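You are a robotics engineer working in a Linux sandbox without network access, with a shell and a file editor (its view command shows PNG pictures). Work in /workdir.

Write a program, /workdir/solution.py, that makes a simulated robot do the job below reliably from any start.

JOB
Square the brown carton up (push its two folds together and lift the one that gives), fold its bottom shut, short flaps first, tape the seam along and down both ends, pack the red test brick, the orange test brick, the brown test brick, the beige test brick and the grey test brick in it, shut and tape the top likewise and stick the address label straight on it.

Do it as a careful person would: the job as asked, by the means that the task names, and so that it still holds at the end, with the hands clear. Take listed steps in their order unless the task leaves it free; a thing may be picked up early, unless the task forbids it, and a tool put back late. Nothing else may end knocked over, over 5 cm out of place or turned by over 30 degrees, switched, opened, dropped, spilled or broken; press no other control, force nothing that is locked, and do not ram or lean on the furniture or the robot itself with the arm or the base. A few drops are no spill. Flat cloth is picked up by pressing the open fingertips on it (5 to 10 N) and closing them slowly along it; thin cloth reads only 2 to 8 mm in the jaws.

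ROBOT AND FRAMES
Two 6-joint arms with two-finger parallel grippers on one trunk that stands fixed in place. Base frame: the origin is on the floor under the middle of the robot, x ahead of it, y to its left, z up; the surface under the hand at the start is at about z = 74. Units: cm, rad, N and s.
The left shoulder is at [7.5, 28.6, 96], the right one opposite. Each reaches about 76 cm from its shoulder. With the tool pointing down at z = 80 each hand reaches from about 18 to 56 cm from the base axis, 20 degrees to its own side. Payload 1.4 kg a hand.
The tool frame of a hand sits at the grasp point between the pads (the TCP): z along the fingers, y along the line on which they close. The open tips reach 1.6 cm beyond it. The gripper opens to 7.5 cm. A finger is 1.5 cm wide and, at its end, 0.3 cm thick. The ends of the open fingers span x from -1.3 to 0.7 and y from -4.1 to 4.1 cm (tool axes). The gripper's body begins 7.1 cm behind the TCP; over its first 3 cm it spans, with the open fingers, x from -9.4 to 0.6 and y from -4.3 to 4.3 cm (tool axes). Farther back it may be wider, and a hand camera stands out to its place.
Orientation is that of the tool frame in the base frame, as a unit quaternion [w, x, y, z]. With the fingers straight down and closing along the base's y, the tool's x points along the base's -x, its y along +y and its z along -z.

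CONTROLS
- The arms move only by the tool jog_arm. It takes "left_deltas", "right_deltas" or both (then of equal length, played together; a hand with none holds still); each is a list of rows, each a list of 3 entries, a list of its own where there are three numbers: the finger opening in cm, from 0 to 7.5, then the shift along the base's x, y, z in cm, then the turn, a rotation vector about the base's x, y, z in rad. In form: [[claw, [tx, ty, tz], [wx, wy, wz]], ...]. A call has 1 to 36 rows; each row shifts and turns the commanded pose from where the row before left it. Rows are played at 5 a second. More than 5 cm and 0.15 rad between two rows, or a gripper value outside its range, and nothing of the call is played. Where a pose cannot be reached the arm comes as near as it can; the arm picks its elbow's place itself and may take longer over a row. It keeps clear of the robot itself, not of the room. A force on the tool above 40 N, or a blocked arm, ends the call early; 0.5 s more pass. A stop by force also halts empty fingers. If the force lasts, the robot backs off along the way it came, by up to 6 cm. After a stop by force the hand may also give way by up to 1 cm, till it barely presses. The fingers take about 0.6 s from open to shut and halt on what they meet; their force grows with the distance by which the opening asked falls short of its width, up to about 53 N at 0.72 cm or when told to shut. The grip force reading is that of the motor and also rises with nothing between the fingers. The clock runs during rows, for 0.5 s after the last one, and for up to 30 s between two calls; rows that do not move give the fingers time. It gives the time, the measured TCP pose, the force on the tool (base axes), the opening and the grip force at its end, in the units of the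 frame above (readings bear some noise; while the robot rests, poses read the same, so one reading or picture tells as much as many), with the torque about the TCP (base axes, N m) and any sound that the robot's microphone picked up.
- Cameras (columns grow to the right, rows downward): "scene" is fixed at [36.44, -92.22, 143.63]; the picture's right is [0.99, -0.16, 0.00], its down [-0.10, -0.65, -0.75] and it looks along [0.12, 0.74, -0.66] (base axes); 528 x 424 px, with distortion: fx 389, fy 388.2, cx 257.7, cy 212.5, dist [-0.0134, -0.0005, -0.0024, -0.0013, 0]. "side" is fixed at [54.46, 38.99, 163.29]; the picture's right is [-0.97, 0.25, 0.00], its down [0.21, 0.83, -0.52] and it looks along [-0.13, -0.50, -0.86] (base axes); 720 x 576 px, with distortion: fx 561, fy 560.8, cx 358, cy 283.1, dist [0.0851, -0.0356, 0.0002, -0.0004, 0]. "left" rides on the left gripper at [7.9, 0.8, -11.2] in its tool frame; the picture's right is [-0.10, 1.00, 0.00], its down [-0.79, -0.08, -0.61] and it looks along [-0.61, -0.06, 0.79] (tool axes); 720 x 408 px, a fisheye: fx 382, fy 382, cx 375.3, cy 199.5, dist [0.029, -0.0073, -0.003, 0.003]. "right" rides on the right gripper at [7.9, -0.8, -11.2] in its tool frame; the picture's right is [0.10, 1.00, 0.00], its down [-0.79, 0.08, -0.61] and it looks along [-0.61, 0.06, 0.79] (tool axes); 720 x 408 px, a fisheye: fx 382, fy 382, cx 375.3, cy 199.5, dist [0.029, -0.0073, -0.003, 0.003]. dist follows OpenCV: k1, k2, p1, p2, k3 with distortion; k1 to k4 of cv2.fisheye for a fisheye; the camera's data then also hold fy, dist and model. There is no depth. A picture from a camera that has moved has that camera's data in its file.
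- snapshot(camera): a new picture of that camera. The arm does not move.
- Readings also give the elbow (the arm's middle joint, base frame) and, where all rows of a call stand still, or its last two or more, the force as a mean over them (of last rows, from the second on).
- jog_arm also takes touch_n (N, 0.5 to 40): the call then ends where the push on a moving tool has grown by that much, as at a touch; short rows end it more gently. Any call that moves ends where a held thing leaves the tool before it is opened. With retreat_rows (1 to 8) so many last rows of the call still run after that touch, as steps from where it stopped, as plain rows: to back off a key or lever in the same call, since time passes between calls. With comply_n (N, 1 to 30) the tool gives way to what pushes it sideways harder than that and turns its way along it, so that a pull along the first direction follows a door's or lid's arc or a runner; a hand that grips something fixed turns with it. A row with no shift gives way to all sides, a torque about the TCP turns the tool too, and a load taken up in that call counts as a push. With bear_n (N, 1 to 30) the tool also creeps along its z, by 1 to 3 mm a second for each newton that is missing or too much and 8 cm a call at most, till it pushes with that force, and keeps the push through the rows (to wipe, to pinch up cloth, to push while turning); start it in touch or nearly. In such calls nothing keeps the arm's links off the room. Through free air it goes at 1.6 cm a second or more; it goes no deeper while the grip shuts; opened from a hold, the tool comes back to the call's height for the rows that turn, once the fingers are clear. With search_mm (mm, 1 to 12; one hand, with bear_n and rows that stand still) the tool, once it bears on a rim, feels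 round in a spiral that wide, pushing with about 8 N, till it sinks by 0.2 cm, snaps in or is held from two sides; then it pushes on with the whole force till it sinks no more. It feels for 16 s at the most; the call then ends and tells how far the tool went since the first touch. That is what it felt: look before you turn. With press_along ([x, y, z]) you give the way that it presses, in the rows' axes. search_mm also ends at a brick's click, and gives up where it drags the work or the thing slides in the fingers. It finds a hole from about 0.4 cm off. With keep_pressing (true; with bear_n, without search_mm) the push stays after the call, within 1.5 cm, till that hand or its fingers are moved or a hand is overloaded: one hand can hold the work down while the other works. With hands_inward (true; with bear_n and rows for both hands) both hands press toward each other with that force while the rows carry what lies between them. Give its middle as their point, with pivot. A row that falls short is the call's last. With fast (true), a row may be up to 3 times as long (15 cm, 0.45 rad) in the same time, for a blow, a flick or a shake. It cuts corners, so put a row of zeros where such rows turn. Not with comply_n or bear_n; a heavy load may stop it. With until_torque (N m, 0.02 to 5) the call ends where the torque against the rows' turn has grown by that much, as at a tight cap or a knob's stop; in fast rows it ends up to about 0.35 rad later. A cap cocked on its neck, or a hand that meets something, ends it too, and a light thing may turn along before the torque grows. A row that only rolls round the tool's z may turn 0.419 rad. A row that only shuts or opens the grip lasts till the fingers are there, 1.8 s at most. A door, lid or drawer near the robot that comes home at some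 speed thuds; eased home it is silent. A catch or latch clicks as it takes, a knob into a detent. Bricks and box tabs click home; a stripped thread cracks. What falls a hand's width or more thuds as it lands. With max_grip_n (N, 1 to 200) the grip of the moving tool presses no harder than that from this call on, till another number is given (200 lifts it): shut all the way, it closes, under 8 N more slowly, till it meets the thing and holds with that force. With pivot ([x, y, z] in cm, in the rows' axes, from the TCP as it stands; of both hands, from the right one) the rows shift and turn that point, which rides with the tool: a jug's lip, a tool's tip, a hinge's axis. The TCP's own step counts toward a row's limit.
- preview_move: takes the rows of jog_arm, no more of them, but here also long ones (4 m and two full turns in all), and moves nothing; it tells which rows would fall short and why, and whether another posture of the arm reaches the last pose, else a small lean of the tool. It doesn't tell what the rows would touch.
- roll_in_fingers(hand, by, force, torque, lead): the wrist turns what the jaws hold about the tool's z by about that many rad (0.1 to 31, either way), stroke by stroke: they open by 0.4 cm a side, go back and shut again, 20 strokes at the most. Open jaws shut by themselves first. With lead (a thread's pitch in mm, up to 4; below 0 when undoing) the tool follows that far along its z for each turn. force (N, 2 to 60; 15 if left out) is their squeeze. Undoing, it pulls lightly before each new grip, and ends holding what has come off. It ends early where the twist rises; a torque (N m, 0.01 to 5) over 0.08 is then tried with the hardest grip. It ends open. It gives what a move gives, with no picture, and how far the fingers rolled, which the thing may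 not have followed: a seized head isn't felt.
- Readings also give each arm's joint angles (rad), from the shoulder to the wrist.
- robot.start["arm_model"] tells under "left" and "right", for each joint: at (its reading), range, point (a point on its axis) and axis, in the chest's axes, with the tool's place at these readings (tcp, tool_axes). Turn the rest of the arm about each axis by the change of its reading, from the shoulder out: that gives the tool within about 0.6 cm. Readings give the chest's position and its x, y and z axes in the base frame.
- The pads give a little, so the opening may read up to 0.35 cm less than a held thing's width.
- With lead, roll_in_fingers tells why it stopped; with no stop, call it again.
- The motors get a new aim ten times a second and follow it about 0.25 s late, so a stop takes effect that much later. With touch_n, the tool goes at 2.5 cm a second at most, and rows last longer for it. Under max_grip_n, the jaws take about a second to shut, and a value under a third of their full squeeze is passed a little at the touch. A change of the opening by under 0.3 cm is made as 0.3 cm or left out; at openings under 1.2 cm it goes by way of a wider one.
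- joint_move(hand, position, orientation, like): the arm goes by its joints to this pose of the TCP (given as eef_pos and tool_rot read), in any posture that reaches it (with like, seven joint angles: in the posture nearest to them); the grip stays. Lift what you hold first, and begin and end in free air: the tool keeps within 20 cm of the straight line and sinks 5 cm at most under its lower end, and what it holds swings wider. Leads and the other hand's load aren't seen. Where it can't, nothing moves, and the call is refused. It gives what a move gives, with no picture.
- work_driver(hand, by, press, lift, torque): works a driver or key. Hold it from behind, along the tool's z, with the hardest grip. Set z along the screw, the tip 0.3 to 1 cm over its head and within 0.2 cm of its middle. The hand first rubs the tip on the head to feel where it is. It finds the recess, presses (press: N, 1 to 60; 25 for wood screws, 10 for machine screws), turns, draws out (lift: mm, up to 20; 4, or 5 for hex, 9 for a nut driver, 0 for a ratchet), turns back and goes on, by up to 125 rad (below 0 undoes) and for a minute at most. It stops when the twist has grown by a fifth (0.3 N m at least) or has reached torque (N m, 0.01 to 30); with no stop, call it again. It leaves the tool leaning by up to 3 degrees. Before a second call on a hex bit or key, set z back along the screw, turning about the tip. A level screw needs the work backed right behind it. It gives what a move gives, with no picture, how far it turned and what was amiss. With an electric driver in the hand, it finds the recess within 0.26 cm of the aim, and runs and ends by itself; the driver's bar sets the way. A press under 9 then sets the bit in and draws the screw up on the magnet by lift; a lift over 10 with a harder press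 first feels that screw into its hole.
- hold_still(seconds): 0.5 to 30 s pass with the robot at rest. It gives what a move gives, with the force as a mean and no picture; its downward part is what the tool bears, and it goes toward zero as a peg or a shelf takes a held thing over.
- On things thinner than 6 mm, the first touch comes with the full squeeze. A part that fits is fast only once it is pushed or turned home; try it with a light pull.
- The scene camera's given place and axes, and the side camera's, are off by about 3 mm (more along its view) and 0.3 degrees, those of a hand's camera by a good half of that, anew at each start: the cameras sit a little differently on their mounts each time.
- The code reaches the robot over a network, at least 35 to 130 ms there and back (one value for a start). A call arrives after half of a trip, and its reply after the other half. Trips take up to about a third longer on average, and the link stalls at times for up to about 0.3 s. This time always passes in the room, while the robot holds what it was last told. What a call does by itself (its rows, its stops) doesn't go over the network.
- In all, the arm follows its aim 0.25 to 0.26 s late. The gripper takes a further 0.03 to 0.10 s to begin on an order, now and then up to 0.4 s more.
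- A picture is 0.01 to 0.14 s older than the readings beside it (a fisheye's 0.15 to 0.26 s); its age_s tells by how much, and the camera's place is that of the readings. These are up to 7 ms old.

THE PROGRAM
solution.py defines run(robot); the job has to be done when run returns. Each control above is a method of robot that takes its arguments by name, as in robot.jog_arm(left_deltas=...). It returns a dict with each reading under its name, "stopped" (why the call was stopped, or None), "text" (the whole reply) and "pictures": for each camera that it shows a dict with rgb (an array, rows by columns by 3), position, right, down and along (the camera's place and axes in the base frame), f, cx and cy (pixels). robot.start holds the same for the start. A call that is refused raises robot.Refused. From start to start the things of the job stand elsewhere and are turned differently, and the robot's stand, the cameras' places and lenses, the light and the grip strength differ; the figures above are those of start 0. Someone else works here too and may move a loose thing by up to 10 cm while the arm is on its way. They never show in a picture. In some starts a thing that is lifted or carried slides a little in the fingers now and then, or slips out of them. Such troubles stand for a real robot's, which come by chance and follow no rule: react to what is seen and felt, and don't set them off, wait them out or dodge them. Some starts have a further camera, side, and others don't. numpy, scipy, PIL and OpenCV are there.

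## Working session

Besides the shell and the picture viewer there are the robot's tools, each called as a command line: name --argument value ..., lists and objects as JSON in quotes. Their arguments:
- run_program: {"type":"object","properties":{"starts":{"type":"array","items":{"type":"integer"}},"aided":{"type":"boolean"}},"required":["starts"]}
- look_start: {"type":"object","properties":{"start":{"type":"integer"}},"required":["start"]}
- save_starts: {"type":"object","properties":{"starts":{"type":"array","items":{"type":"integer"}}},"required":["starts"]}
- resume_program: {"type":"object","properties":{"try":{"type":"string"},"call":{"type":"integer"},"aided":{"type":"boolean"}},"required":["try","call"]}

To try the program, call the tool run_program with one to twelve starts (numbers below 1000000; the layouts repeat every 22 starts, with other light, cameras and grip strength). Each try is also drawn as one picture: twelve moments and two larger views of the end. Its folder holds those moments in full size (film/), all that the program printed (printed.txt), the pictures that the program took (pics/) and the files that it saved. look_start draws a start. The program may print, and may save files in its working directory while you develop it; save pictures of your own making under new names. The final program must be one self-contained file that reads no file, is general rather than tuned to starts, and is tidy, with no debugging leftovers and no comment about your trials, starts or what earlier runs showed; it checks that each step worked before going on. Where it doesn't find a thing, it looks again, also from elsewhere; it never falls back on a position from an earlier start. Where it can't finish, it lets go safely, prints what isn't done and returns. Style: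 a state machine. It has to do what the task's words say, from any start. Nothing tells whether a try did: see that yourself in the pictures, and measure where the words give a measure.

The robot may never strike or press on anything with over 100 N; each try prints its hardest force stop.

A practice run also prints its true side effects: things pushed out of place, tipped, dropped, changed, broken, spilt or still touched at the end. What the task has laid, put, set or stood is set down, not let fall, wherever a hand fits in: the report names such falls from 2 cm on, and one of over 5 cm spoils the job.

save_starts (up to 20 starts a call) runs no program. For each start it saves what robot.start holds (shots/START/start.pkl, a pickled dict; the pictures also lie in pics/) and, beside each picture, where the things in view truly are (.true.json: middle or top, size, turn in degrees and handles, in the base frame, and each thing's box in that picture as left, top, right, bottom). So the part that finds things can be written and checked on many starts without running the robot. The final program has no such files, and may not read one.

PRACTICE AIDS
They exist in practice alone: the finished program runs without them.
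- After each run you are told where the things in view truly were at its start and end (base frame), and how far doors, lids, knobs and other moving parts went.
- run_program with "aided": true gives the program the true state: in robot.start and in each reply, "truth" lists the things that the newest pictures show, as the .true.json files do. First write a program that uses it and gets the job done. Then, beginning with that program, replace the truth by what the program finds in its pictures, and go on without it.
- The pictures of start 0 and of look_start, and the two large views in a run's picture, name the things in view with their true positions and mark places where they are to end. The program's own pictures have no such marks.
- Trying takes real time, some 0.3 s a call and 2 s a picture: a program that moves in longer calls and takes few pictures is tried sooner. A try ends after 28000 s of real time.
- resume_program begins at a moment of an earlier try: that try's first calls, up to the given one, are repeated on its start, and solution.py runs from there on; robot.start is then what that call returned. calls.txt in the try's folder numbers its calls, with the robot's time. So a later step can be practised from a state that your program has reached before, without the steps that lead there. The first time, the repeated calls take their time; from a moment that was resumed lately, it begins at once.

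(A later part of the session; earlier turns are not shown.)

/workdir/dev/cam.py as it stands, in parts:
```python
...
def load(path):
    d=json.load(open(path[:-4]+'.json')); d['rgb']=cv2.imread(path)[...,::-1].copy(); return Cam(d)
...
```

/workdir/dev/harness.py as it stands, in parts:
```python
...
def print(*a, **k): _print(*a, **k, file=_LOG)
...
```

```bash
cd /workdir; for s in 66 71 73 68; do echo "=========== $s"; cat runs/053_start$s/log.txt | sed -E 's/stops so far: [0-9]+, the hardest at [0-9]+ N( .. )?//' | grep -v '^#[0-9]* t[0-9]* \(jog\|hol\) .* $' | cut -c1-250; done
```

```text
=========== 66
== survey from #0 t0
   cal left [-0.1  0.5  0.  -2.2  0.9 -3.3  0.2  0.   0.2]
   cal right [ 0.3 -0.  -0.   0.8 -0.7  3.3  0.6 -0.3 -0.1]
== clear_gun from #20 t25
   look [(22, 'right')] gun_shape True 50/62 [ 55.9 -64.7  36.7] moved [-0.2 -0.4  0. ]
   look [(31, 'right')] gun_shape True 56/75 [ 48.9 -79.   -9.5] moved [ 0.9 -1.   0.5]
== slide_carton from #31 t71
   look [(34, 'right')] flat_shape True 73/73 [ 47.3 -28.5  29. ] moved [-0.  -0.1  0.2]
   TRUE #34 route 2.0 kbf 0; ktf 0; kw 178; fbf 0; ftf 0; lbf 0; ltf 0; lw 2; carton [46.6, -28.2, 74.2] yaw -61.0 tilt 0
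   look [(38, 'right'), (39, 'scene')] flat_shape True 178/184 [ 39.  -30.3  20.9] moved [-1.   0.7 20.9]
   SETBACK the carton did not slide to its place None
== slide_carton from #39 t89
   look [(41, 'right')] flat_shape True 73/75 [ 39.  -30.5  21.4] moved [ 0.  -0.2  0.5]
   TRUE #41 route 2.0 kbf 0; ktf 0; kw 178; fbf 0; ftf 0; lbf 0; ltf 0; lw 2; carton [38.4, -30.3, 74.2] yaw -69.0 tilt 0
   look [(45, 'right'), (46, 'scene')] flat_shape True 171/184 [ 39.7 -31.9  15.1] moved [-0.3 -0.9 15.1]
   SETBACK the carton did not slide to its place None
== slide_carton from #46 t101
   look [(49, 'right')] flat_shape True 73/73 [ 39.7 -32.3  15.8] moved [ 0.1 -0.4  0.7]
   TRUE #49 route 2.0 kbf 0; ktf 0; kw 178; fbf 0; ftf 0; lbf 0; ltf 0; lw 2; carton [39.0, -32.0, 74.2] yaw -75.0 tilt 0
   look [(53, 'right'), (54, 'scene')] flat_shape True 163/170 [ 40.2 -31.4   9.8] moved [ 0.2 -0.4  9.8]
   SETBACK the carton did not slide to its place None
=========== 71
== survey from #0 t0
   cal left [-0.2  0.2 -0.   2.1 -0.9 -1.6 -0.1  1.1  0.1]
   cal right [ 0.5  0.2 -0.2  1.9  2.  -2.7 -0.1  0.1 -0. ]
== clear_gun from #20 t26
   look [(24, 'right')] gun_shape True 64/70 [ 56.3 -67.2  10. ] moved [-0.2 -0.2  0.3]
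   look [(34, 'right')] gun_shape True 66/79 [ 48.9 -78.7  -9.1] moved [ 0.9 -0.7  0.9]
== slide_carton from #34 t69
   look [(37, 'right')] flat_shape True 73/76 [ 52.  -26.5  -0.1] moved [ 0.1 -0.3  0.2]
   TRUE #37 route 2.0 kbf 0; ktf 0; kw 178; fbf 0; ftf 0; lbf 0; lw 2; rw 2; carton [52.0, -26.5, 74.2] yaw -90.0 tilt 0
   look [(41, 'right'), (42, 'scene')] flat_shape True 232/237 [ 45.8 -32.9   3.2] moved [2.8 1.1 3.2]
   SETBACK the carton did not slide to its place None
== slide_carton from #42 t86
   look [(46, 'right')] flat_shape True 73/74 [ 45.9 -32.9   3.8] moved [0.  0.  0.7]
   TRUE #46 route 2.0 kbf 0; ktf 0; kw 178; fbf 0; ftf 0; lbf 0; lw 2; rw 2; carton [45.9, -33.1, 74.2] yaw -87.0 tilt 0
   look [(50, 'right'), (51, 'scene')] flat_shape True 234/241 [ 44.6 -34.4   1.6] moved [ 1.6 -0.4  1.6]
== square from #51 t100
   look [(53, 'left'), (54, 'right')] tube_shape True 155/158 [ 44.7 -34.5   1.5   2.3] moved [ 0.1 -0.  -0.1]
   TRUE #55 down kbf 0; ktf 0; kw 178; lbf 0; lw 2; rbf 0; rtf -0; rw 2; carton [44.7, -34.5, 74.2] yaw -88.0 tilt 0
#56 t111 jog l p[ 43.8 -22.6  77.1] F[-8. 10.  2.] w0.00 | r p[ 45.3 -61.4  77.5] F[-12.  12.   0.] w7.48 stopped in row 8 (left hand): the force on the tool passed its limit at 40 N (the readings are from after the stop); the commanded pose is now t
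   TRUE #56 th 0 kbf 0; ktf 0; kw 178; lbf 0; lw 2; rbf -0; rtf -0; rw 2; carton [44.8, -35.0, 74.2] yaw -88.0 tilt 0
   TRUE #57 th 0 kbf 0; ktf 0; kw 178; lbf 0; lw 2; rbf -0; rtf -0; rw 2; carton [44.8, -34.6, 74.2] yaw -88.0 tilt 0
#58 t118 jog l p[ 43.4 -22.9  77.1] F[-10.  37.   8.] w0.00 | r p[ 45.8 -61.6  78.7] F[  6. -29.  -2.] w7.48 stopped in row 12 (left hand): the force on the tool passed its limit at 40 N (the readings are from after the stop); the commanded pose is n
   TRUE #58 th 0 kbf 0; ktf 0; kw 178; lbf 0; lw 2; rbf -0; rtf -0; rw 2; carton [44.9, -34.7, 74.2] yaw -88.0 tilt 0
   TRUE #59 th 12 kbf 0; kw 178; fbf 0; lbf 0; ltf 0; lw 2; rbf -0; rw 2; carton [44.9, -35.0, 74.2] yaw -88.0 tilt 0
   TRUE #60 th 20 kbf 0; kw 178; fbf 0; lbf 0; ltf 0; lw 2; rbf -0; rw 2; carton [44.9, -35.0, 74.2] yaw -88.0 tilt 0
   TRUE #61 th 30 kbf 0; kw 178; fbf 0; lbf 0; ltf 0; lw 2; rbf -0; rw 2; carton [44.9, -34.9, 74.2] yaw -88.0 tilt 0
   TRUE #62 th 45 kbf 0; kw 178; fbf 0; ftf 0; lbf 0; ltf 0; lw 2; rw 2; carton [45.3, -34.3, 74.2] yaw -89.0 tilt 0
   TRUE #63 th 60 kbf 0; kw 178; fbf 0; ftf 0; lbf 0; ltf 0; lw 2; rw 2; carton [45.3, -34.2, 74.2] yaw -89.0 tilt 0
   TRUE #64 th 70 kbf 0; kw 178; fbf 0; ftf 0; lbf 0; ltf 0; lw 2; rw 2; carton [45.3, -34.2, 74.2] yaw -89.0 tilt 0
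   TRUE #65 th 80 kbf 0; kw 178; fbf 0; ftf 0; lbf 0; ltf 0; lw 2; rw 2; carton [45.3, -34.1, 74.2] yaw -89.0 tilt 0
   TRUE #66 th 95 kbf 0; kw 178; fbf 0; ftf 0; lbf 0; ltf 0; lw 2; rw 2; carton [45.4, -34.1, 74.2] yaw -89.0 tilt 0
   TRUE #68 over kbf 0; kw 178; fbf 0; ftf 0; lbf 0; ltf 0; lw 2; rbf -0; carton [47.4, -26.3, 74.2] yaw -94.0 tilt 0
   look [(70, 'left'), (71, 'scene')] tube_shape False 141/317 [ 44.7 -34.5   1.5  90. ] moved [0. 0. 0.]
   look [(70, 'left'), (71, 'scene'), (72, 'right')] tube_shape False 160/388 [ 44.7 -34.5   1.5  90. ] moved [0. 0. 0.]
   look [(73, 'left'), (74, 'scene')] tube_shape True 285/298 [ 47.2 -26.2  -4.2   2.2] moved [ 2.4  8.3 -5.7]
   TRUE #74 rest [ 47.16 -26.19  -4.24   2.18] kbf 0; ktf 0; kw 178; fbf 0; ftf 0; lw 2; rbf -0; rtf -0; rw 2
   SETBACK the carton does not stay square None
== square from #74 t155
   look [(78, 'left'), (79, 'right')] tube_shape True 154/161 [ 47.6 -26.2  -4.1   2.1] moved [ 0.4 -0.   0.1]
   TRUE #80 down kbf 0; kw 178; lbf 0; ltf 0; lw 2; rbf -0; rtf -0; rw 2; carton [47.4, -26.3, 74.2] yaw -94.0 tilt 0
   TRUE #81 th 0 kbf 0; kw 178; lbf 0; ltf 0; lw 2; rbf -0; rtf -0; rw 2; carton [47.4, -25.7, 74.2] yaw -94.0 tilt 0
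   TRUE #82 th 0 kw 178; fbf 0; lbf 0; ltf 0; lw 2; rbf 0; rtf 0; rw 2; carton [47.1, -19.2, 74.2] yaw -95.0 tilt 0
   TRUE #83 th 0 kbf 0; ktf 0; kw 178; fbf 0; lw 2; rbf 0; rtf 0; rw 2; carton [46.1, -16.9, 75.1] yaw -102.0 tilt 5
   TRUE #84 th 12 kbf 0; ktf 0; kw 178; fbf 0; lw 2; rbf 0; rtf 0; rw 2; carton [46.0, -16.5, 76.3] yaw -103.0 tilt 10
   TRUE #85 th 20 kbf 0; ktf 0; kw 178; fbf 0; lw 2; rbf 0; rtf 0; rw 2; carton [46.1, -16.6, 76.4] yaw -102.0 tilt 11
   TRUE #86 th 30 ktf 0; fbf 0; ftf 1; lbf 0; ltf -0; lw 2; rtf -0; rw 2; carton [46.1, -16.6, 74.2] yaw -103.0 tilt 0
   TRUE #87 th 45 kw 178; fbf 0; ftf 1; lbf 0; ltf -0; lw 2; rtf -0; rw 2; carton [46.1, -16.6, 74.2] yaw -103.0 tilt 0
   TRUE #88 th 60 kw 178; fbf 0; ftf 1; lbf 0; ltf -0; lw 2; rtf -0; rw 2; carton [46.1, -16.6, 74.2] yaw -103.0 tilt 0
   TRUE #89 th 70 kw 178; fbf 0; ftf 1; lbf 0; ltf -0; lw 2; rtf -0; rw 2; carton [46.1, -16.6, 74.2] yaw -103.0 tilt 0
   TRUE #90 th 80 ktf 0; kw 178; fbf 0; ftf 1; lbf 0; ltf -0; lw 2; rw 2; carton [46.1, -16.6, 74.2] yaw -103.0 tilt 0
   TRUE #91 th 95 ktf 0; kw 178; fbf 0; ftf 1; lbf 0; ltf -0; lw 2; rw 2; carton [46.1, -16.6, 74.2] yaw -103.0 tilt 0
   TRUE #93 over kbf -0; ktf 0; kw 178; fbf 0; ftf 1; lbf 0; ltf -1; lw 2; carton [45.9, -16.2, 74.2] yaw -104.0 tilt 0
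   look [(95, 'left'), (96, 'scene')] tube_shape False 114/334 [ 47.6 -26.2  -4.1  90. ] moved [0. 0. 0.]
   look [(95, 'left'), (96, 'scene'), (97, 'right')] tube_shape False 116/396 [ 47.6 -26.2  -4.1  90. ] moved [0. 0. 0.]
   look [(98, 'left'), (99, 'scene')] tube_shape True 238/258 [ 45.8 -16.  -14.7   2. ] moved [ -1.8  10.2 -10.6]
   TRUE #99 rest [ 45.78 -15.98 -14.74   2.04] kbf -0; ktf 0; kw 178; ftf 1; lbf 0; ltf -1; rbf 0; rtf -0; rw 2
   SETBACK the carton does not stay square None
== square from #99 t209
   look [(103, 'left'), (104, 'right')] tube_shape True 133/160 [ 46.1 -16.4 -14.8   1.4] moved [ 0.3 -0.4 -0.1]
   TRUE #105 down kbf -0; ktf 0; kw 178; lbf 0; ltf -1; lw 2; rbf 0; rtf -0; rw 2
   TRUE #106 th 0 kbf -0; ktf 0; kw 178; lbf 0; ltf -1; lw 2; rbf 0; rtf -0; rw 2
   TRUE #107 th 0 kbf -0; kw 178; fbf 0; lbf 0; ltf -1; lw 2; rbf 0; rtf -0; rw 2
   TRUE #108 th 0 kbf -0; kw 178; fbf 0; ftf 0; lbf -0; lw 2; rbf 0; rtf 0; rw 2
   TRUE #109 th 12 kbf -0; kw 178; fbf 0; ftf 0; lbf -0; lw 2; rbf 0; rtf 0; rw 2
   TRUE #110 th 20 kw 178; fbf 0; ftf 0; lbf -0; ltf 0; lw 2; rbf 0; rtf 0; rw 2
   TRUE #111 th 30 kw 178; fbf 0; ftf 0; lbf -0; ltf 0; lw 2; rbf 0; rtf 0; rw 2
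   TRUE #112 th 45 kw 178; fbf 0; ftf -0; lbf -0; ltf 0; lw 2; rbf 0; rtf 0; rw 2
   TRUE #113 th 60 kw 178; fbf 0; ftf -1; lbf -0; ltf 1; lw 2; rbf 0; rtf 0; rw 2
   TRUE #114 th 70 kw 178; fbf 0; ftf -1; lbf -0; ltf 1; lw 2; rbf 0; rtf 0; rw 2
   TRUE #115 th 80 kw 178; fbf 0; ftf -1; lbf -0; ltf 1; lw 2; rbf 0; rtf 0; rw 2
   TRUE #116 th 95 kw 178; fbf 0; ftf -1; lbf -0; ltf 1; lw 2; rbf 0; rtf 0; rw 2
   TRUE #118 over kbf 0; ktf 0; kw 178; fbf 0; ftf 0; lw 2; rbf 0; rtf -0; rw 2
   look [(120, 'left'), (121, 'scene')] tube_shape False 153/330 [ 46.1 -16.4 -14.8  90. ] moved [0. 0. 0.]
   look [(120, 'left'), (121, 'scene'), (122, 'right')] tube_shape False 150/393 [ 46.1 -16.4 -14.8  90. ] moved [0. 0. 0.]
   look [(123, 'left'), (124, 'scene')] tube_shape False 116/251 [ 46.1 -16.4 -14.8   2. ] moved [0. 0. 0.]
   look [(123, 'left'), (124, 'scene'), (125, 'right')] tube_shape False 152/328 [ 46.1 -16.4 -14.8   2. ] moved [0. 0. 0.]
   TRUE #125 rest [ 46.11 -16.4  -14.8    2.  ] kbf 0; ktf 0; kw 178; fbf 0; lbf -0; lw 2; rtf -0; rw 2; carton [54.2, 0.8, 74.2] yaw -131.0 tilt 0
   SETBACK the carton does not stay square None
=========== 73
== survey from #0 t0
   cal left [-0.6  0.6  0.1  0.5 -0.4  1.8 -0.4 -0.  -0.1]
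   cal right [-0.3  0.2 -0.1  4.8 -1.1  0.4 -0.3 -1.1 -0.1]
== clear_gun from #20 t28
   look [(23, 'right')] gun_shape True 62/73 [ 56.  -46.5  11.8] moved [-0.1 -0.2 -0.2]
   look [(31, 'right')] gun_shape True 62/75 [ 41.1 -65.9  19.9] moved [ 0.1  0.1 -0.1]
== slide_carton from #31 t69
   look [(34, 'right')] flat_shape True 73/75 [ 50.  -11.9   5.8] moved [ 0.2 -0.1  0.2]
   TRUE #34 route 2.0 kbf 0; ktf 0; kw 178; fbf 0; ftf 0; lbf 0; ltf 0; lw 2; carton [50.1, -11.3, 74.2] yaw -84.0 tilt 0
   look [(38, 'right'), (39, 'scene')] flat_shape True 158/161 [ 45.6 -21.8   0.4] moved [2.6 1.2 0.4]
   SETBACK the carton did not slide to its place None
== slide_carton from #39 t88
   look [(41, 'right')] flat_shape True 73/76 [ 45.7 -21.9   1. ] moved [ 0.1 -0.2  0.6]
   TRUE #41 route 2.0 kbf 0; ktf 0; kw 178; fbf 0; ftf 0; lbf 0; ltf 0; lw 2; carton [45.8, -21.4, 74.2] yaw -89.0 tilt 0
   look [(45, 'right'), (46, 'scene')] flat_shape True 155/159 [ 45.  -23.2  -0.6] moved [ 2.  -0.2 -0.6]
== square from #46 t99
   look [(49, 'left'), (50, 'right')] tube_shape True 154/158 [ 44.9 -23.5  -0.4   2.4] moved [-0.  -0.4  0.2]
   TRUE #51 down kbf 0; ktf 0; kw 178; lbf 0; ltf 0; lw 2; rbf 0; rw 2; carton [45.2, -22.9, 74.2] yaw -91.0 tilt 0
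#52 t111 jog l p[44.7 -9.9 76.4] F[ 0. -1.  0.] w0.00 | r p[ 44.1 -49.9  77.2] F[-1. -1. -1.] w7.49 stopped in row 8 (left hand): the force on the tool passed its limit at 40 N (the readings are from after the stop); the commanded pose is now the mea
   TRUE #52 th 0 kbf 0; ktf 0; kw 178; lbf 0; ltf 0; lw 2; rbf 0; rw 2; carton [45.2, -23.0, 74.2] yaw -90.0 tilt 0
   TRUE #53 th 0 kbf 0; ktf 0; kw 178; lbf 0; ltf 0; lw 2; rbf 0; rw 2; carton [45.2, -22.5, 74.2] yaw -91.0 tilt 0
   TRUE #54 th 0 kbf 0; ktf 0; kw 178; lbf 0; ltf 0; lw 2; rbf 0; rw 2; carton [45.3, -22.5, 74.4] yaw -91.0 tilt 1
#55 t120 jog l p[ 44.6 -10.   76.3] F[-0. 25.  7.] w0.00 | r p[ 44.7 -50.2  79.5] F[  0. -24.  -3.] w7.49 stopped in row 4 (right hand): the arm was blocked (hand on something outside); the commanded pose is now the measured one
   TRUE #55 th 12 kbf 0; ktf 0; kw 178; lbf 0; ltf 0; lw 2; rbf -0; rw 2; carton [45.3, -22.4, 74.2] yaw -90.0 tilt 0
   TRUE #56 th 20 kbf 0; kw 178; fbf 0; lbf 0; ltf 0; lw 2; rbf -0; rw 2; carton [45.4, -23.2, 74.2] yaw -90.0 tilt 0
   TRUE #57 th 30 kbf 0; kw 178; fbf 0; lbf 0; ltf 0; lw 2; rbf -0; rw 2; carton [45.4, -23.2, 74.2] yaw -90.0 tilt 0
   TRUE #58 th 45 kbf 0; kw 178; fbf 0; ftf 0; lbf 0; ltf 0; lw 2; rw 2; carton [45.5, -22.9, 74.2] yaw -91.0 tilt 0
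   TRUE #59 th 60 kbf 0; kw 178; fbf 0; ftf 0; lbf 0; ltf 0; lw 2; rw 2; carton [45.6, -22.8, 74.2] yaw -91.0 tilt 0
   TRUE #60 th 70 kbf 0; kw 178; fbf 0; ftf 0; lbf 0; ltf 0; lw 2; rw 2; carton [45.6, -22.8, 74.2] yaw -91.0 tilt 0
   TRUE #61 th 80 kbf 0; kw 178; fbf 0; ftf 0; lbf 0; ltf 0; lw 2; rw 2; carton [45.7, -22.6, 74.2] yaw -91.0 tilt 0
   TRUE #62 th 95 kbf 0; kw 178; fbf 0; ftf 0; lbf 0; ltf 0; lw 2; rw 2; carton [45.7, -22.6, 74.2] yaw -91.0 tilt 0
   TRUE #64 over kbf 0; kw 178; fbf 0; ftf 0; lbf 0; ltf 0; lw 2; rbf -0; carton [47.6, -15.3, 74.2] yaw -95.0 tilt 0
   look [(66, 'left'), (67, 'scene')] tube_shape False 99/228 [ 44.9 -23.5  -0.4  90. ] moved [0. 0. 0.]
   look [(66, 'left'), (67, 'scene'), (68, 'right')] tube_shape False 104/320 [ 44.9 -23.5  -0.4  90. ] moved [0. 0. 0.]
   look [(69, 'left'), (70, 'scene')] tube_shape True 212/220 [ 47.4 -15.5  -5.5   2.5] moved [ 2.5  8.1 -5.1]
   TRUE #70 rest [ 47.38 -15.45  -5.46   2.54] kbf 0; ktf 0; kw 178; fbf 0; ftf 0; lbf 0; lw 2; carton [47.6, -15.3, 74.2] yaw -95.0 tilt 0
   SETBACK the carton does not stay square None
== square from #70 t153
   look [(74, 'left'), (75, 'right')] tube_shape True 154/157 [ 47.5 -15.8  -5.1   2.2] moved [ 0.1 -0.4  0.4]
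   TRUE #76 down kbf 0; ktf 0; kw 178; fbf 0; lbf 0; ltf 0; lw 2; rbf -0; carton [47.6, -15.3, 74.2] yaw -95.0 tilt 0
   TRUE #77 th 0 kbf 0; ktf 0; kw 178; fbf 0; lbf 0; ltf 0; lw 2; rbf -0; carton [47.7, -14.3, 74.2] yaw -95.0 tilt 0
   TRUE #78 th 0 kbf 0; ktf 0; kw 178; fbf 0; lbf 0; ltf 0; lw 2; rbf -0; carton [47.8, -14.5, 74.2] yaw -95.0 tilt 0
   TRUE #79 th 0 kbf 0; ktf 0; kw 178; fbf 0; lbf 0; ltf 0; lw 2; rbf -0; carton [48.0, -14.8, 74.8] yaw -94.0 tilt 3
   TRUE #80 th 12 kbf 0; ktf 0; kw 178; fbf 0; lbf 0; ltf 0; lw 2; rbf -0; carton [48.0, -14.8, 75.1] yaw -94.0 tilt 5
   TRUE #81 th 20 kbf 0; ktf 0; kw 178; fbf 0; lbf 0; ltf 0; lw 2; rbf -0; carton [48.1, -14.9, 75.9] yaw -93.0 tilt 8
   TRUE #82 th 30 kbf 0; ktf 0; kw 178; fbf 0; lbf 0; ltf 0; lw 2; rbf -0; carton [48.2, -14.7, 76.7] yaw -92.0 tilt 12
   TRUE #83 th 45 kbf 0; ktf 0; kw 178; fbf 0; lbf 0; ltf 0; lw 2; rbf -0; carton [48.2, -14.5, 77.7] yaw -92.0 tilt 17
   TRUE #84 th 60 kbf 0; ktf 0; kw 178; fbf 0; lbf 0; ltf 0; lw 2; rbf -0; carton [48.5, -14.1, 78.8] yaw -91.0 tilt 23
   TRUE #85 th 70 kbf 0; ktf 0; kw 178; fbf 0; lbf 0; ltf 0; lw 2; rbf -0; carton [48.6, -13.9, 79.3] yaw -90.0 tilt 25
   TRUE #86 th 80 kbf 0; ktf 0; kw 178; fbf 0; lbf 0; ltf 0; lw 2; rbf -0; carton [48.7, -13.8, 79.5] yaw -90.0 tilt 26
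   TRUE #87 th 95 kbf 0; ktf 0; kw 178; fbf 0; lbf 0; ltf 0; lw 2; rbf -0; carton [48.7, -13.7, 79.7] yaw -90.0 tilt 28
#88 t191 jog l p[48.5 -1.6 78. ] F[-3.  4.  7.] w7.49 stopped in row 2 (right hand): the arm was blocked (hand on something outside); the commanded pose is now the measured one
   TRUE #89 over kbf 1; ktf -0; kw 178; fbf -0; ftf 0; lbf 0; ltf -0; lw 2; carton [48.1, -18.5, 74.2] yaw -91.0 tilt 0
   look [(91, 'left'), (92, 'scene')] tube_shape False 92/188 [ 47.5 -15.8  -5.1  90. ] moved [0. 0. 0.]
   look [(91, 'left'), (92, 'scene'), (93, 'right')] tube_shape False 95/231 [ 47.5 -15.8  -5.1  90. ] moved [0. 0. 0.]
   look [(94, 'left'), (95, 'scene')] tube_shape True 175/184 [ 47.7 -18.9  -1.4   2.6] moved [ 0.2 -3.   3.7]
   TRUE #95 rest [ 47.68 -18.86  -1.38   2.61] ktf -0; kw 178; fbf -0; ftf 0; lbf 0; ltf -0; lw 2; carton [48.1, -18.5, 74.2] yaw -91.0 tilt 0
   SETBACK the carton does not stay square None
== square from #95 t203
   look [(98, 'left'), (99, 'right')] tube_shape True 154/158 [ 48.  -19.   -0.8   2.2] moved [ 0.3 -0.1  0.6]
   TRUE #100 down kbf 1; ktf -0; kw 178; lbf 0; ltf -0; lw 2; rbf -0; rw 2; carton [48.1, -18.5, 74.2] yaw -91.0 tilt 0
#101 t218 jog l p[47.4 -4.3 76.1] F[ 5. -2. -0.] w0.00 | r p[ 47.1 -44.6  77.2] F[-1.  0.  2.] w7.46 stopped in row 6 (left hand): the force on the tool passed its limit at 40 N (the readings are from after the stop); the commanded pose is now the me
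   TRUE #101 th 0 kbf 1; ktf -0; kw 178; lbf 0; ltf -0; lw 2; rbf -0; rw 2; carton [48.1, -17.5, 74.2] yaw -91.0 tilt 0
   TRUE #102 th 0 kbf 0; ktf -0; kw 178; lbf 0; ltf -0; lw 2; rbf -0; rw 2; carton [48.3, -17.9, 74.2] yaw -92.0 tilt 0
   TRUE #103 th 0 kbf 0; ktf -0; kw 172; lbf 0; ltf -0; lw 8; rbf -0; rw 8; carton [48.5, -18.2, 74.2] yaw -91.0 tilt 0
   TRUE #104 th 12 kbf 0; ktf -0; kw 166; lbf 0; ltf -0; lw 14; rbf -0; rw 14; carton [48.5, -18.3, 74.2] yaw -91.0 tilt 0
   TRUE #105 th 20 kbf 0; ktf -0; kw 158; lbf 0; ltf -0; lw 22; rbf -0; rw 22; carton [48.7, -18.4, 74.2] yaw -90.0 tilt 0
   TRUE #106 th 30 kbf 0; ktf -0; kw 148; lbf 0; ltf -0; lw 32; rbf -0; rw 32; carton [48.8, -18.4, 74.2] yaw -89.0 tilt 0
   TRUE #107 th 45 kbf 0; ktf -0; kw 133; lbf 0; ltf -0; lw 47; rbf -0; rw 47; carton [48.6, -18.5, 74.2] yaw -90.0 tilt 0
   TRUE #108 th 60 kbf 0; ktf -0; kw 117; lbf 0; ltf -0; lw 63; rbf -0; rw 63; carton [48.6, -18.6, 74.4] yaw -90.0 tilt 0
   TRUE #109 th 70 kbf 0; ktf -0; kw 107; lbf 0; ltf -0; lw 73; rbf -0; rw 73; carton [48.5, -18.6, 74.3] yaw -91.0 tilt 1
   TRUE #110 th 80 kbf 0; ktf -0; kw 97; lbf 0; ltf -0; lw 83; rbf -0; rw 83; carton [48.3, -18.6, 74.3] yaw -92.0 tilt 1
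   TRUE #111 th 95 kbf 0; ktf -0; kw 78; lbf 0; ltf -0; lw 102; rbf -0; rw 102; carton [48.3, -18.7, 74.3] yaw -92.0 tilt 1
   TRUE #113 over kbf 0; ktf -0; kw 45; fbf 0; ftf 0; lw 135; rbf -0; rw 135; carton [50.5, -15.5, 74.2] yaw -93.0 tilt 0
   look [(115, 'left'), (116, 'scene')] tube_shape True 245/263 [ 49.9 -16.4  -2.4  86.6] moved [ 1.9  2.6 -1.6]
   TRUE #116 rest [ 49.9  -16.35  -2.37  86.62] kbf 0; ktf -0; kw 94; fbf 0; lbf 0; lw 86; rbf -0; rw 86; carton [50.2, -16.1, 74.2] yaw -93.0 tilt 0
== stand_up from #116 t256
   TRUE #116 way -1 -15 kbf 0; ktf -0; kw 94; fbf 0; lbf 0; lw 86; rbf -0; rw 86; carton [50.2, -16.1, 74.2] yaw -93.0 tilt 0
   look [(119, 'left'), (120, 'scene')] tube_shape True 198/224 [ 49.9 -16.5  -2.1  86.8] moved [ 0.  -0.1  0.2]
   TRUE #122 pinched 0.26 kbf -7; ktf -0; kw 96; fbf 0; lbf 0; lw 84; rbf -0; rw 84; carton [49.1, -15.5, 74.8] yaw -93.0 tilt 4
   TRUE #124 stood kbf 14; ktf 7; kw 98; fbf 0; lbf 0; lw 82; rbf -0; rw 82; carton [37.7, -28.4, 87.7] yaw -61.0 tilt 90
   look [(130, 'scene'), (131, 'left'), (132, 'right')] (False,) False 66/336 [ 44.5 -26.   28.   90.    0.    0.    0.    0. ] moved [0. 0. 0.]
   look [(130, 'scene'), (131, 'left'), (132, 'right')] (False,) False 72/357 [ 44.5 -26.   28.   90.    0.    0.    0.    0. ] moved [0. 0. 0.]
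   SETBACK the carton does not stand at the work place seek_carton
=========== 68
== survey from #0 t0
   cal left [ 0.4  0.2  0.1  7.2  2.4 -1.2  0.4  1.1  0.2]
   cal right [ 0.2  0.2 -0.1 -0.4  0.8 -0.4  0.   0.3 -0.1]
== clear_gun from #20 t27
   look [(23, 'right')] gun_shape True 62/73 [ 56.7 -54.8   6.6] moved [-0.1 -0.1 -0.2]
   look [(31, 'right')] gun_shape True 62/74 [ 40.8 -66.4  19.7] moved [-0.2 -0.4 -0.3]
== slide_carton from #31 t70
   look [(34, 'right')] flat_shape True 74/75 [ 39.7 -18.3   3.2] moved [-0.  -0.1  0.3]
   TRUE #34 route 2.0 kbf 0; ktf 0; kw 178; fbf 0; ftf 0; lbf 0; lw 2; rw 2; carton [39.5, -18.5, 74.2] yaw -87.0 tilt 0
   look [(38, 'right'), (39, 'scene')] flat_shape True 192/196 [ 42.8 -22.3   6.5] moved [-0.2  0.7  6.5]
   SETBACK the carton did not slide to its place None
== slide_carton from #39 t85
   look [(43, 'right')] flat_shape True 71/74 [ 42.9 -22.3   6.9] moved [ 0.  -0.   0.4]
   TRUE #43 route 2.0 kbf 0; ktf 0; kw 178; fbf 0; ftf 0; lbf 0; lw 2; rw 2; carton [42.7, -22.5, 74.2] yaw -83.0 tilt 0
   look [(47, 'right'), (48, 'scene')] flat_shape True 202/205 [ 43.7 -23.5   3.7] moved [ 0.7 -0.5  3.7]
== square from #48 t98
   look [(52, 'left'), (53, 'right')] tube_shape True 158/158 [ 43.9 -23.9   3.9   2.1] moved [ 0.1 -0.4  0.2]
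   TRUE #54 down kbf 0; ktf 0; kw 178; lbf 0; lw 2; rbf 0; rtf 0; rw 2; carton [43.6, -23.7, 74.2] yaw -86.0 tilt 0
#55 t111 jog l p[ 41.2 -11.5  78.6] F[ 1. -0.  0.] w0.00 | r p[ 45.  -49.1  77. ] F[-3.  2.  0.] w7.48 stopped in row 8 (left hand): the force on the tool passed its limit at 40 N (the readings are from after the stop); the commanded pose is now the 
   TRUE #55 th 0 kbf 0; ktf 0; kw 178; lbf 0; lw 2; rbf 0; rtf 0; rw 2; carton [43.7, -23.2, 74.2] yaw -86.0 tilt 0
   TRUE #56 th 0 kbf 0; ktf 0; kw 178; lbf 0; lw 2; rbf 0; rtf 0; rw 2; carton [43.7, -23.1, 74.2] yaw -86.0 tilt 0
#57 t118 jog l p[ 41.1 -12.2  78.7] F[-0. 23.  5.] w0.00 | r p[ 45.5 -49.3  78.3] F[  4. -22.  -2.] w7.48 stopped in row 11 (left hand): the arm was blocked (hand on something outside); the commanded pose is now the measured one
   TRUE #57 th 0 kbf 0; kw 178; lbf 0; ltf 0; lw 2; rbf 0; rtf 0; rw 2; carton [43.8, -23.4, 74.2] yaw -86.0 tilt 0
   TRUE #58 th 12 kbf 0; kw 178; fbf 0; lbf 0; ltf 0; lw 2; rbf 0; rw 2; carton [44.1, -24.6, 74.2] yaw -87.0 tilt 0
   TRUE #59 th 20 kbf 0; kw 178; fbf 0; lbf 0; ltf 0; lw 2; rbf 0; rw 2; carton [44.1, -24.6, 74.2] yaw -87.0 tilt 0
   TRUE #60 th 30 kbf 0; kw 178; fbf 0; lbf 0; ltf 0; lw 2; rbf 0; rw 2; carton [44.1, -24.6, 74.2] yaw -87.0 tilt 0
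   TRUE #61 th 45 kbf 0; kw 178; fbf 0; ftf 0; lbf 0; ltf 0; lw 2; rw 2; carton [44.1, -24.5, 74.2] yaw -87.0 tilt 0
   TRUE #62 th 60 kbf 0; kw 178; fbf 0; ftf 0; lbf 0; ltf 0; lw 2; rw 2; carton [44.2, -24.4, 74.2] yaw -87.0 tilt 0
   TRUE #63 th 70 kbf 0; kw 178; fbf 0; ftf 0; lbf 0; ltf 0; lw 2; rw 2; carton [44.2, -24.4, 74.2] yaw -87.0 tilt 0
   TRUE #64 th 80 kbf 0; kw 178; fbf 0; ftf 0; lbf 0; ltf 0; lw 2; rw 2; carton [44.2, -24.3, 74.2] yaw -87.0 tilt 0
   TRUE #65 th 95 kbf 0; kw 178; fbf 0; ftf 0; lbf 0; ltf 0; lw 2; rw 2; carton [44.2, -24.3, 74.2] yaw -87.0 tilt 0
   TRUE #67 over kbf 0; ktf 0; kw 178; fbf 0; ftf 0; lbf 0; ltf 0; lw 2; carton [44.8, -18.8, 74.2] yaw -93.0 tilt 0
   look [(69, 'left'), (70, 'scene')] tube_shape False 98/295 [ 43.9 -23.9   3.9  90. ] moved [0. 0. 0.]
   look [(69, 'left'), (70, 'scene'), (71, 'right')] tube_shape False 113/359 [ 43.9 -23.9   3.9  90. ] moved [0. 0. 0.]
   look [(72, 'left'), (73, 'scene')] tube_shape True 255/261 [ 45.  -18.5  -3.2   2.4] moved [ 1.1  5.4 -7.1]
   TRUE #73 rest [ 44.97 -18.55  -3.2    2.37] kbf 0; ktf 0; kw 178; fbf 0; ftf 0; rbf 0; rtf 0; rw 2; carton [44.8, -18.8, 74.2] yaw -93.0 tilt 0
   SETBACK the carton does not stay square None
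== square from #73 t153
   look [(77, 'left'), (78, 'right')] tube_shape True 157/159 [ 45.2 -19.   -3.    2. ] moved [ 0.2 -0.4  0.2]
   TRUE #79 down kbf 0; ktf 0; kw 178; lbf 0; lw 2; rbf 0; rtf 0; rw 2; carton [44.8, -18.8, 74.2] yaw -93.0 tilt 0
#80 t168 jog l p[44.  -6.3 78.1] F[ 4. -0.  2.] w0.00 | r p[ 43.1 -44.2  76.9] F[-2.  2.  1.] w7.48 stopped in row 8 (left hand): the force on the tool passed its limit at 40 N (the readings are from after the stop); the commanded pose is now the mea
   TRUE #80 th 0 kbf 0; ktf 0; kw 178; lbf 0; lw 2; rbf 0; rtf 0; rw 2; carton [44.9, -18.5, 74.2] yaw -93.0 tilt 0
   TRUE #81 th 0 kbf 0; ktf 0; kw 178; lbf 0; lw 2; rbf 0; rtf 0; rw 2; carton [45.0, -18.2, 74.2] yaw -93.0 tilt 0
   TRUE #82 th 0 kbf 0; ktf 0; kw 173; lbf 0; lw 7; rbf 0; rtf 0; rw 7; carton [45.2, -18.3, 74.2] yaw -93.0 tilt 0
   TRUE #83 th 12 kbf 0; kw 167; lbf 0; ltf 0; lw 13; rbf 0; rtf 0; rw 13; carton [45.3, -18.3, 74.2] yaw -92.0 tilt 0
   TRUE #84 th 20 kbf 0; kw 158; lbf 0; ltf 0; lw 22; rbf 0; rtf 0; rw 22; carton [45.5, -18.5, 74.2] yaw -91.0 tilt 0
   TRUE #85 th 30 kbf 0; kw 148; lbf 0; ltf 0; lw 32; rbf 0; rtf 0; rw 32; carton [45.7, -18.5, 74.2] yaw -91.0 tilt 0
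   TRUE #86 th 45 kbf 0; kw 131; lbf 0; ltf 0; lw 49; rbf 0; rtf 0; rw 49; carton [45.4, -18.6, 74.2] yaw -92.0 tilt 0
   TRUE #87 th 60 kbf 0; kw 118; lbf 0; ltf 0; lw 62; rbf 0; rtf 0; rw 62; carton [45.4, -18.6, 74.5] yaw -92.0 tilt 1
   TRUE #88 th 70 kbf 0; kw 109; lbf 0; ltf 0; lw 71; rbf 0; rtf 0; rw 71; carton [45.4, -18.7, 74.6] yaw -92.0 tilt 2
   TRUE #89 th 80 kbf 0; kw 97; lbf 0; ltf 0; lw 83; rbf 0; rtf 0; rw 83; carton [45.1, -18.7, 74.6] yaw -93.0 tilt 1
   TRUE #90 th 95 kbf 0; kw 78; lbf 0; ltf 0; lw 102; rbf 0; rtf 0; rw 102; carton [45.0, -18.8, 74.4] yaw -94.0 tilt 1
   TRUE #92 over kbf 0; ktf -7; kw 45; fbf 1; ftf 0; rbf 0; rtf 0; rw 135; carton [45.6, -17.1, 74.2] yaw -96.0 tilt 0
   look [(94, 'left'), (95, 'scene')] tube_shape True 264/279 [ 46.  -17.2  -7.1  86.2] moved [ 0.8  1.8 -4. ]
   TRUE #95 rest [ 45.99 -17.17  -7.05  86.16] kbf 0; ktf -1; kw 94; lbf 0; lw 86; rbf 0; rtf 0; rw 86; carton [45.8, -17.4, 74.2] yaw -97.0 tilt 0
== stand_up from #95 t205
   TRUE #95 way -1 -15 kbf 0; ktf -1; kw 94; lbf 0; lw 86; rbf 0; rtf 0; rw 86; carton [45.8, -17.4, 74.2] yaw -97.0 tilt 0
   look [(98, 'left'), (99, 'scene')] tube_shape True 309/332 [ 45.9 -17.3  -7.3  85.8] moved [-0.1 -0.1 -0.2]
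   TRUE #101 pinched 0.27 kbf -8; ktf -1; kw 95; fbf 1; lbf 0; lw 85; rbf 0; rw 85; carton [44.9, -16.9, 74.5] yaw -97.0 tilt 3
   TRUE #103 stood kbf 14; ktf 5; kw 99; fbf 1; lbf 0; lw 81; rbf 0; rw 81; carton [37.0, -29.1, 87.6] yaw -60.0 tilt 90
   look [(109, 'scene'), (110, 'left'), (111, 'right')] (False,) False 39/325 [ 44.5 -26.   28.   90.    0.    0.    0.    0. ] moved [0. 0. 0.]
   look [(109, 'scene'), (110, 'left'), (111, 'right')] (False,) False 40/343 [ 44.5 -26.   28.   90.    0.    0.    0.    0. ] moved [0. 0. 0.]
   SETBACK the carton does not stand at the work place seek_carton
```

```bash
cd /workdir; ls runs/053_start73 runs/053_start73/film runs/053_start73/pics | head -120; sed -n 118,135p runs/053_start73/calls.txt | cut -c1-200; grep -n '^#1[23][0-9] ' runs/053_start73/log.txt | cut -c1-250
```

```text
runs/053_start73:
calls.txt
ckpt.pkl
film
film.png
log.txt
pics
printed.txt
solution.py

runs/053_start73/film:
00_0s.png
01_13s.png
02_27s.png
03_63s.png
04_88s.png
05_105s.png
06_124s.png
07_153s.png
08_188s.png
09_218s.png
10_257s.png
11_290s.png

runs/053_start73/pics:
000_left.json
000_left.png
000_right.json
000_right.png
000_scene.json
000_scene.png
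000_side.json
000_side.png
004_scene.json
004_scene.png
005_left.json
005_left.png
006_right.json
006_right.png
010_scene.json
010_scene.png
011_left.json
011_left.png
012_right.json
012_right.png
016_scene.json
016_scene.png
017_left.json
017_left.png
018_right.json
018_right.png
022_scene.json
022_scene.png
023_left.json
023_left.png
024_right.json
024_right.png
028_right.json
028_right.png
039_right.json
039_right.png
043_right.json
043_right.png
048_right.json
048_right.png
049_scene.json
049_scene.png
051_right.json
051_right.png
057_right.json
057_right.png
058_scene.json
058_scene.png
062_left.json
062_left.png
063_right.json
063_right.png
085_left.json
085_left.png
086_scene.json
086_scene.png
087_right.json
087_right.png
088_left.json
088_left.png
089_scene.json
089_scene.png
093_left.json
093_left.png
094_right.json
094_right.png
114_left.json
114_left.png
115_scene.json
115_scene.png
116_right.json
116_right.png
117_left.json
117_left.png
118_scene.json
118_scene.png
121_left.json
121_left.png
122_right.json
122_right.png
141_left.json
141_left.png
142_scene.json
142_scene.png
145_left.json
145_left.png
146_scene.json
146_scene.png
157_scene.json
157_scene.png
158_left.json
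158_left.png
159_right.json
159_right.png
118 264.6 s jog_arm
119 264.8 s snapshot
120 264.9 s snapshot
121 267.8 s jog_arm
122 269.4 s jog_arm
123 274.3 s jog_arm
124 279.0 s jog_arm
125 280.4 s jog_arm
126 281.9 s jog_arm
127 285.9 s jog_arm
128 287.9 s jog_arm
129 289.1 s hold_still
130 289.2 s snapshot
131 289.3 s snapshot
132 289.5 s snapshot
127:#121 t268 jog r p[ 37.1 -14.7  93.2] F[-0. -2.  1.] w7.49 stops so far: 4, the hardest at 40 N
128:#122 t269 jog r p[ 37.2 -14.9  94.7] F[ 1. -0. -2.] w0.26 stops so far: 4, the hardest at 40 N
130:#123 t274 jog r p[ 38.8 -27.7 108.2] F[-6.  0. -8.] w0.26 stops so far: 4, the hardest at 40 N
131:#124 t279 jog r p[ 51.7 -21.  100.5] F[-9. -5.  1.] w0.26 stops so far: 4, the hardest at 40 N
133:#125 t280 jog r p[ 52.2 -20.8  99.5] F[-3. -2.  0.] w4.99 stops so far: 4, the hardest at 40 N
134:#126 t282 jog r p[ 50.6 -20.3 105.3] F[9. 4. 4.] w4.99 stops so far: 4, the hardest at 40 N
135:#127 t286 jog r p[ 31.5 -49.2  99.4] F[-1.  5. -3.] w7.49 stops so far: 4, the hardest at 40 N
136:#128 t288 jog l p[ 37.4   3.9 103. ] F[-4.  2. -4.] w7.46 | r p[ 31.5 -49.2  99.4] F[ 0.  4. -2.] w7.49 stops so far: 4, the hardest at 40 N
137:#129 t289 hol l p[ 37.4   3.9 103. ] F[-4.  3. -3.] w7.46 | r p[ 31.5 -49.2  99.4] F[-1.  4. -2.] w7.49 stops so far: 4, the hardest at 40 N
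```

View /workdir/runs/053_start73/film.png

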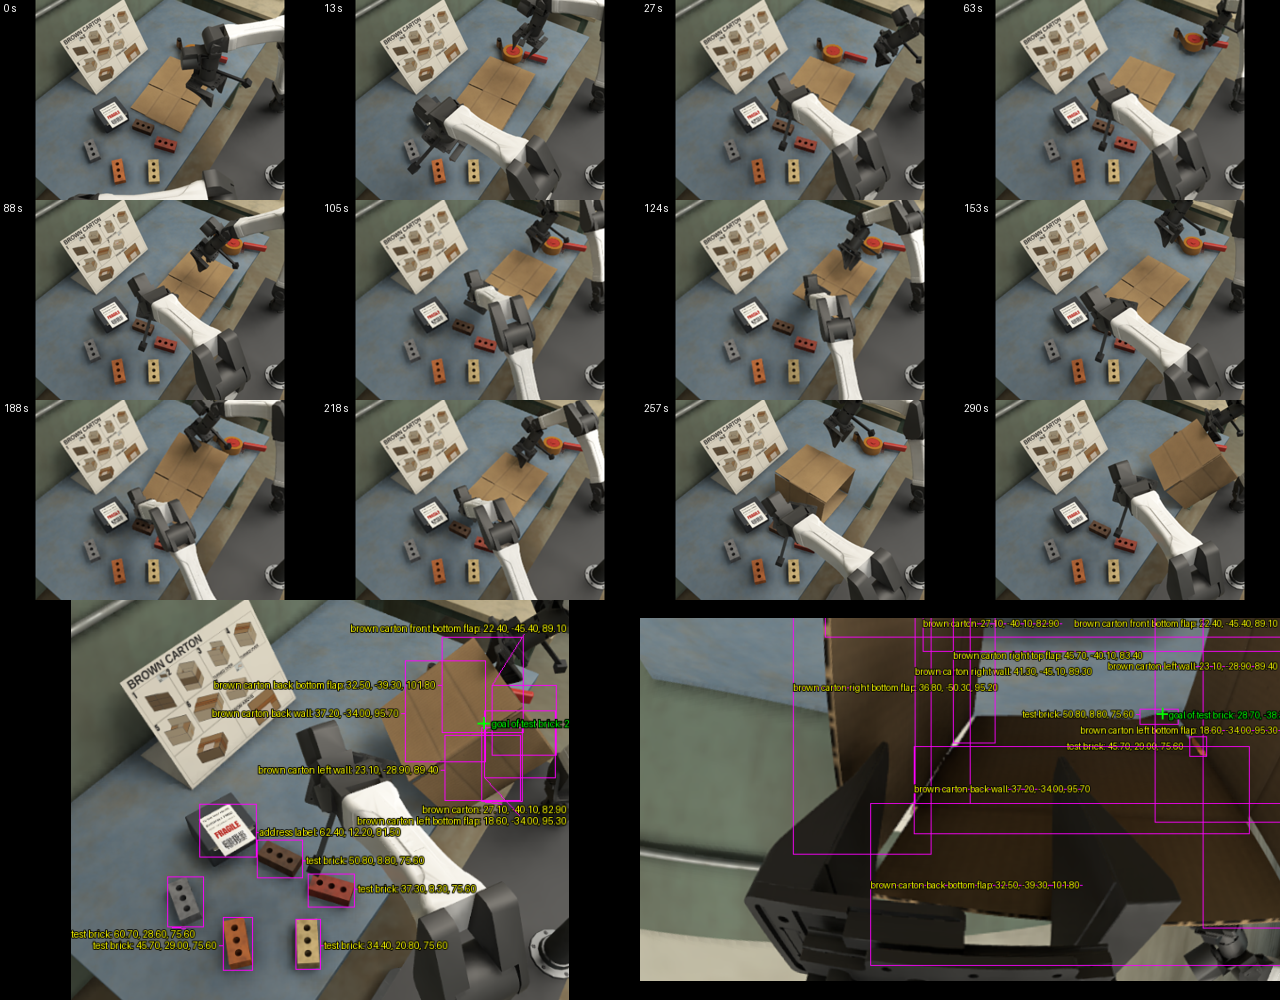

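```bash
cd /workdir; python3 - <<'E'
import json,glob
d=json.load(open(glob.glob('shots/4/pics/*scene.true.json')[0]))
th=d['things'] if isinstance(d,dict) else d
for t in th:
    if 'carton' in t['name']: print({k:v for k,v in t.items() if k!='box'})
E
grep -ln "hook" exps/*.py | head; ls exps | wc -l
```

```text
{'name': 'brown carton', 'centre': [47.0, -11.5, 74.2], 'size': [24.0, 10.1, 0.4], 'yaw': -90.0, 'tilt': 0, 'foot_top_z': [74.0, 74.3]}
{'name': 'brown carton inside', 'top': [42.5, -11.5, 82.8], 'size': [22.8, 15.8], 'yaw': -90.0}
{'name': 'brown carton left bottom flap', 'centre': [38.0, -8.0, 74.9], 'handles': [[34.5, -10.7, 75.0]], 'moves': 'turns', 'axis': [0.0, -1.0, 0.03], 'pivot': [42.3, -8.0, 74.9], 'now': 0.0, 'shut_open': [90.0, 0.0]}
{'name': 'brown carton front bottom flap', 'centre': [37.6, -11.5, 74.2], 'handles': [[34.1, -7.6, 74.2]], 'moves': 'turns', 'axis': [0.0, 1.0, 0.0], 'pivot': [41.9, -11.5, 74.2], 'now': 0.0, 'shut_open': [90.0, 0.0]}
{'name': 'brown carton left wall', 'centre': [47.0, -8.0, 74.9], 'moves': 'turns', 'axis': [-1.0, 0.0, 0.0], 'pivot': [47.0, -16.5, 75.0], 'now': 2.0, 'shut_open': [90.0, 0.0]}
{'name': 'brown carton back bottom flap', 'centre': [37.6, -28.5, 75.2], 'handles': [[34.1, -32.4, 75.2]], 'moves': 'turns', 'axis': [0.0, -1.0, 0.0], 'pivot': [41.9, -28.5, 75.2], 'now': 0.0, 'shut_open': [90.0, 0.0]}
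{'name': 'brown carton right bottom flap', 'centre': [38.0, -32.0, 74.5], 'handles': [[34.5, -29.3, 74.4]], 'moves': 'turns', 'axis': [0.0, 1.0, -0.03], 'pivot': [42.3, -32.0, 74.5], 'now': -0.0, 'shut_open': [90.0, 0.0]}
{'name': 'brown carton left top flap', 'centre': [56.0, -8.0, 74.9], 'handles': [[59.5, -8.0, 74.9]], 'moves': 'turns', 'axis': [0.0, 1.0, -0.03], 'pivot': [51.7, -8.0, 74.9], 'now': 0.0, 'shut_open': [90.0, 0.0]}
{'name': 'brown carton back wall', 'centre': [47.0, -28.5, 75.2], 'moves': 'turns', 'axis': [-1.0, 0.0, 0.0], 'pivot': [47.0, -40.5, 75.0], 'now': 178.0, 'shut_open': [90.0, 0.0]}
exps/e12.py
52
```

```bash
cd /workdir; cat exps/e12.py | head -60; python3 - <<'E'
import cv2,numpy as np
a=cv2.imread('runs/053_start73/pics/062_left.png'); b=cv2.imread('runs/053_start73/pics/063_right.png')
cv2.imwrite('tmp/s.png',np.vstack([a,b]))
E
```

```text
def experiment(spy, rig):
    t=T(spy,'brown carton')[0]; u=-(turn(Z,t['yaw'])@X); v=np.cross(u,Z); c=vec(*t['centre'][:2],74.35)
    A=c+12*u; C=c-12*u
    L,Rr=ARMS['left'],ARMS['right']
    RR=frame(0.25*u+0.3*v-Z,-v); RR=frame(RR[:,2],np.cross(unit(u+0.25*Z),RR[:,2]))
    print(RR)
    def left(p,f,tilt=.45): return L.lean(tip(frame(-tilt*u+0.2*v-Z,-v),p),f)
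    def hook(p,f):
        P=tip(RR,p+3.75*RR[:,1]); return Rr.lean(P,f,p)
    def B(th,s=0): return C-s*u+17*(-math.cos(math.radians(th))*u+math.sin(math.radians(th))*Z)-1.2*Z
    a=A-.35*Z; b=B(0)+.85*Z; O=np.zeros(3)
    rig.move(left=[left(a+2*u+16*Z,O),left(a+1.5*u+2*Z,O)],right=[hook(b-2*u+16*Z,O),hook(b-2*u+2*Z,O)],claws={'left':0,'right':7.5})
    rig.move(left=left(a+1.5*u,-6*Z),right=hook(b-2*u,-6*Z),speed=.7,rest=2)
    report(spy,'down',['side','right'])
    rig.move(left=left(a,-5*Z-6*u),right=hook(b,-3*Z+6*u),speed=.7,rest=2)
    rig.move(left=left(a,-6*Z-14*u),right=hook(b,-1*Z+14*u),speed=.7,rest=2); report(spy,'14N')
    rig.move(left=left(a,-7*Z-24*u),right=hook(b+1.5*Z,2*Z+24*u),speed=.7,rest=2); report(spy,'24N')
    for th,f in ((12,24),(20,18),(30,10),(45,7),(60,6),(70,6)):
        rig.move(left=left(a,-6*Z-f*u),right=hook(B(th),f*u+2*Z*(th<40)),speed=1,rest=2); report(spy,'th %d'%th)
    report(spy,'open',['side'])
    rig.move(left=[left(a-s*u,-3*Z-7*u,.45+s*.05) for s in (5,10,15)],right=[hook(B(70,s),4*u) for s in (5,10,15)],speed=1,rest=2); report(spy,'shifted',['side'])
    for th,dn in ((80,6),(95,10)):
        rig.move(left=left(a-15*u,-3*Z-5*u,1.2),right=hook(B(th,15),4*u-dn*Z),speed=1,rest=2); report(spy,'th %d'%th)
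    rig.move(left=[left(a-12*u+1*Z,O,1.2),left(a-2*u+14*Z,O,1.2),left(a+10*u+22*Z,O,.6)]); report(spy,'left away',['side'])
    for th,dn in ((110,8),(125,7),(140,6),(150,6),(156,6)):
        rig.move(right=hook(B(th,15),2*u-dn*Z),speed=1,rest=2); report(spy,'th %d'%th)
    report(spy,'over',['side'])
    for th in (140,120,105,90,80):
        rig.move(right=hook(B(th,15),O),speed=1,rest=2); report(spy,'back %d'%th)
    rig.move(right=hook(B(80,15)-2*u+5*Z,O)); report(spy,'free',['side'])
    rig.move(right=rig.aim['right'],rest=30); report(spy,'6s later')
```

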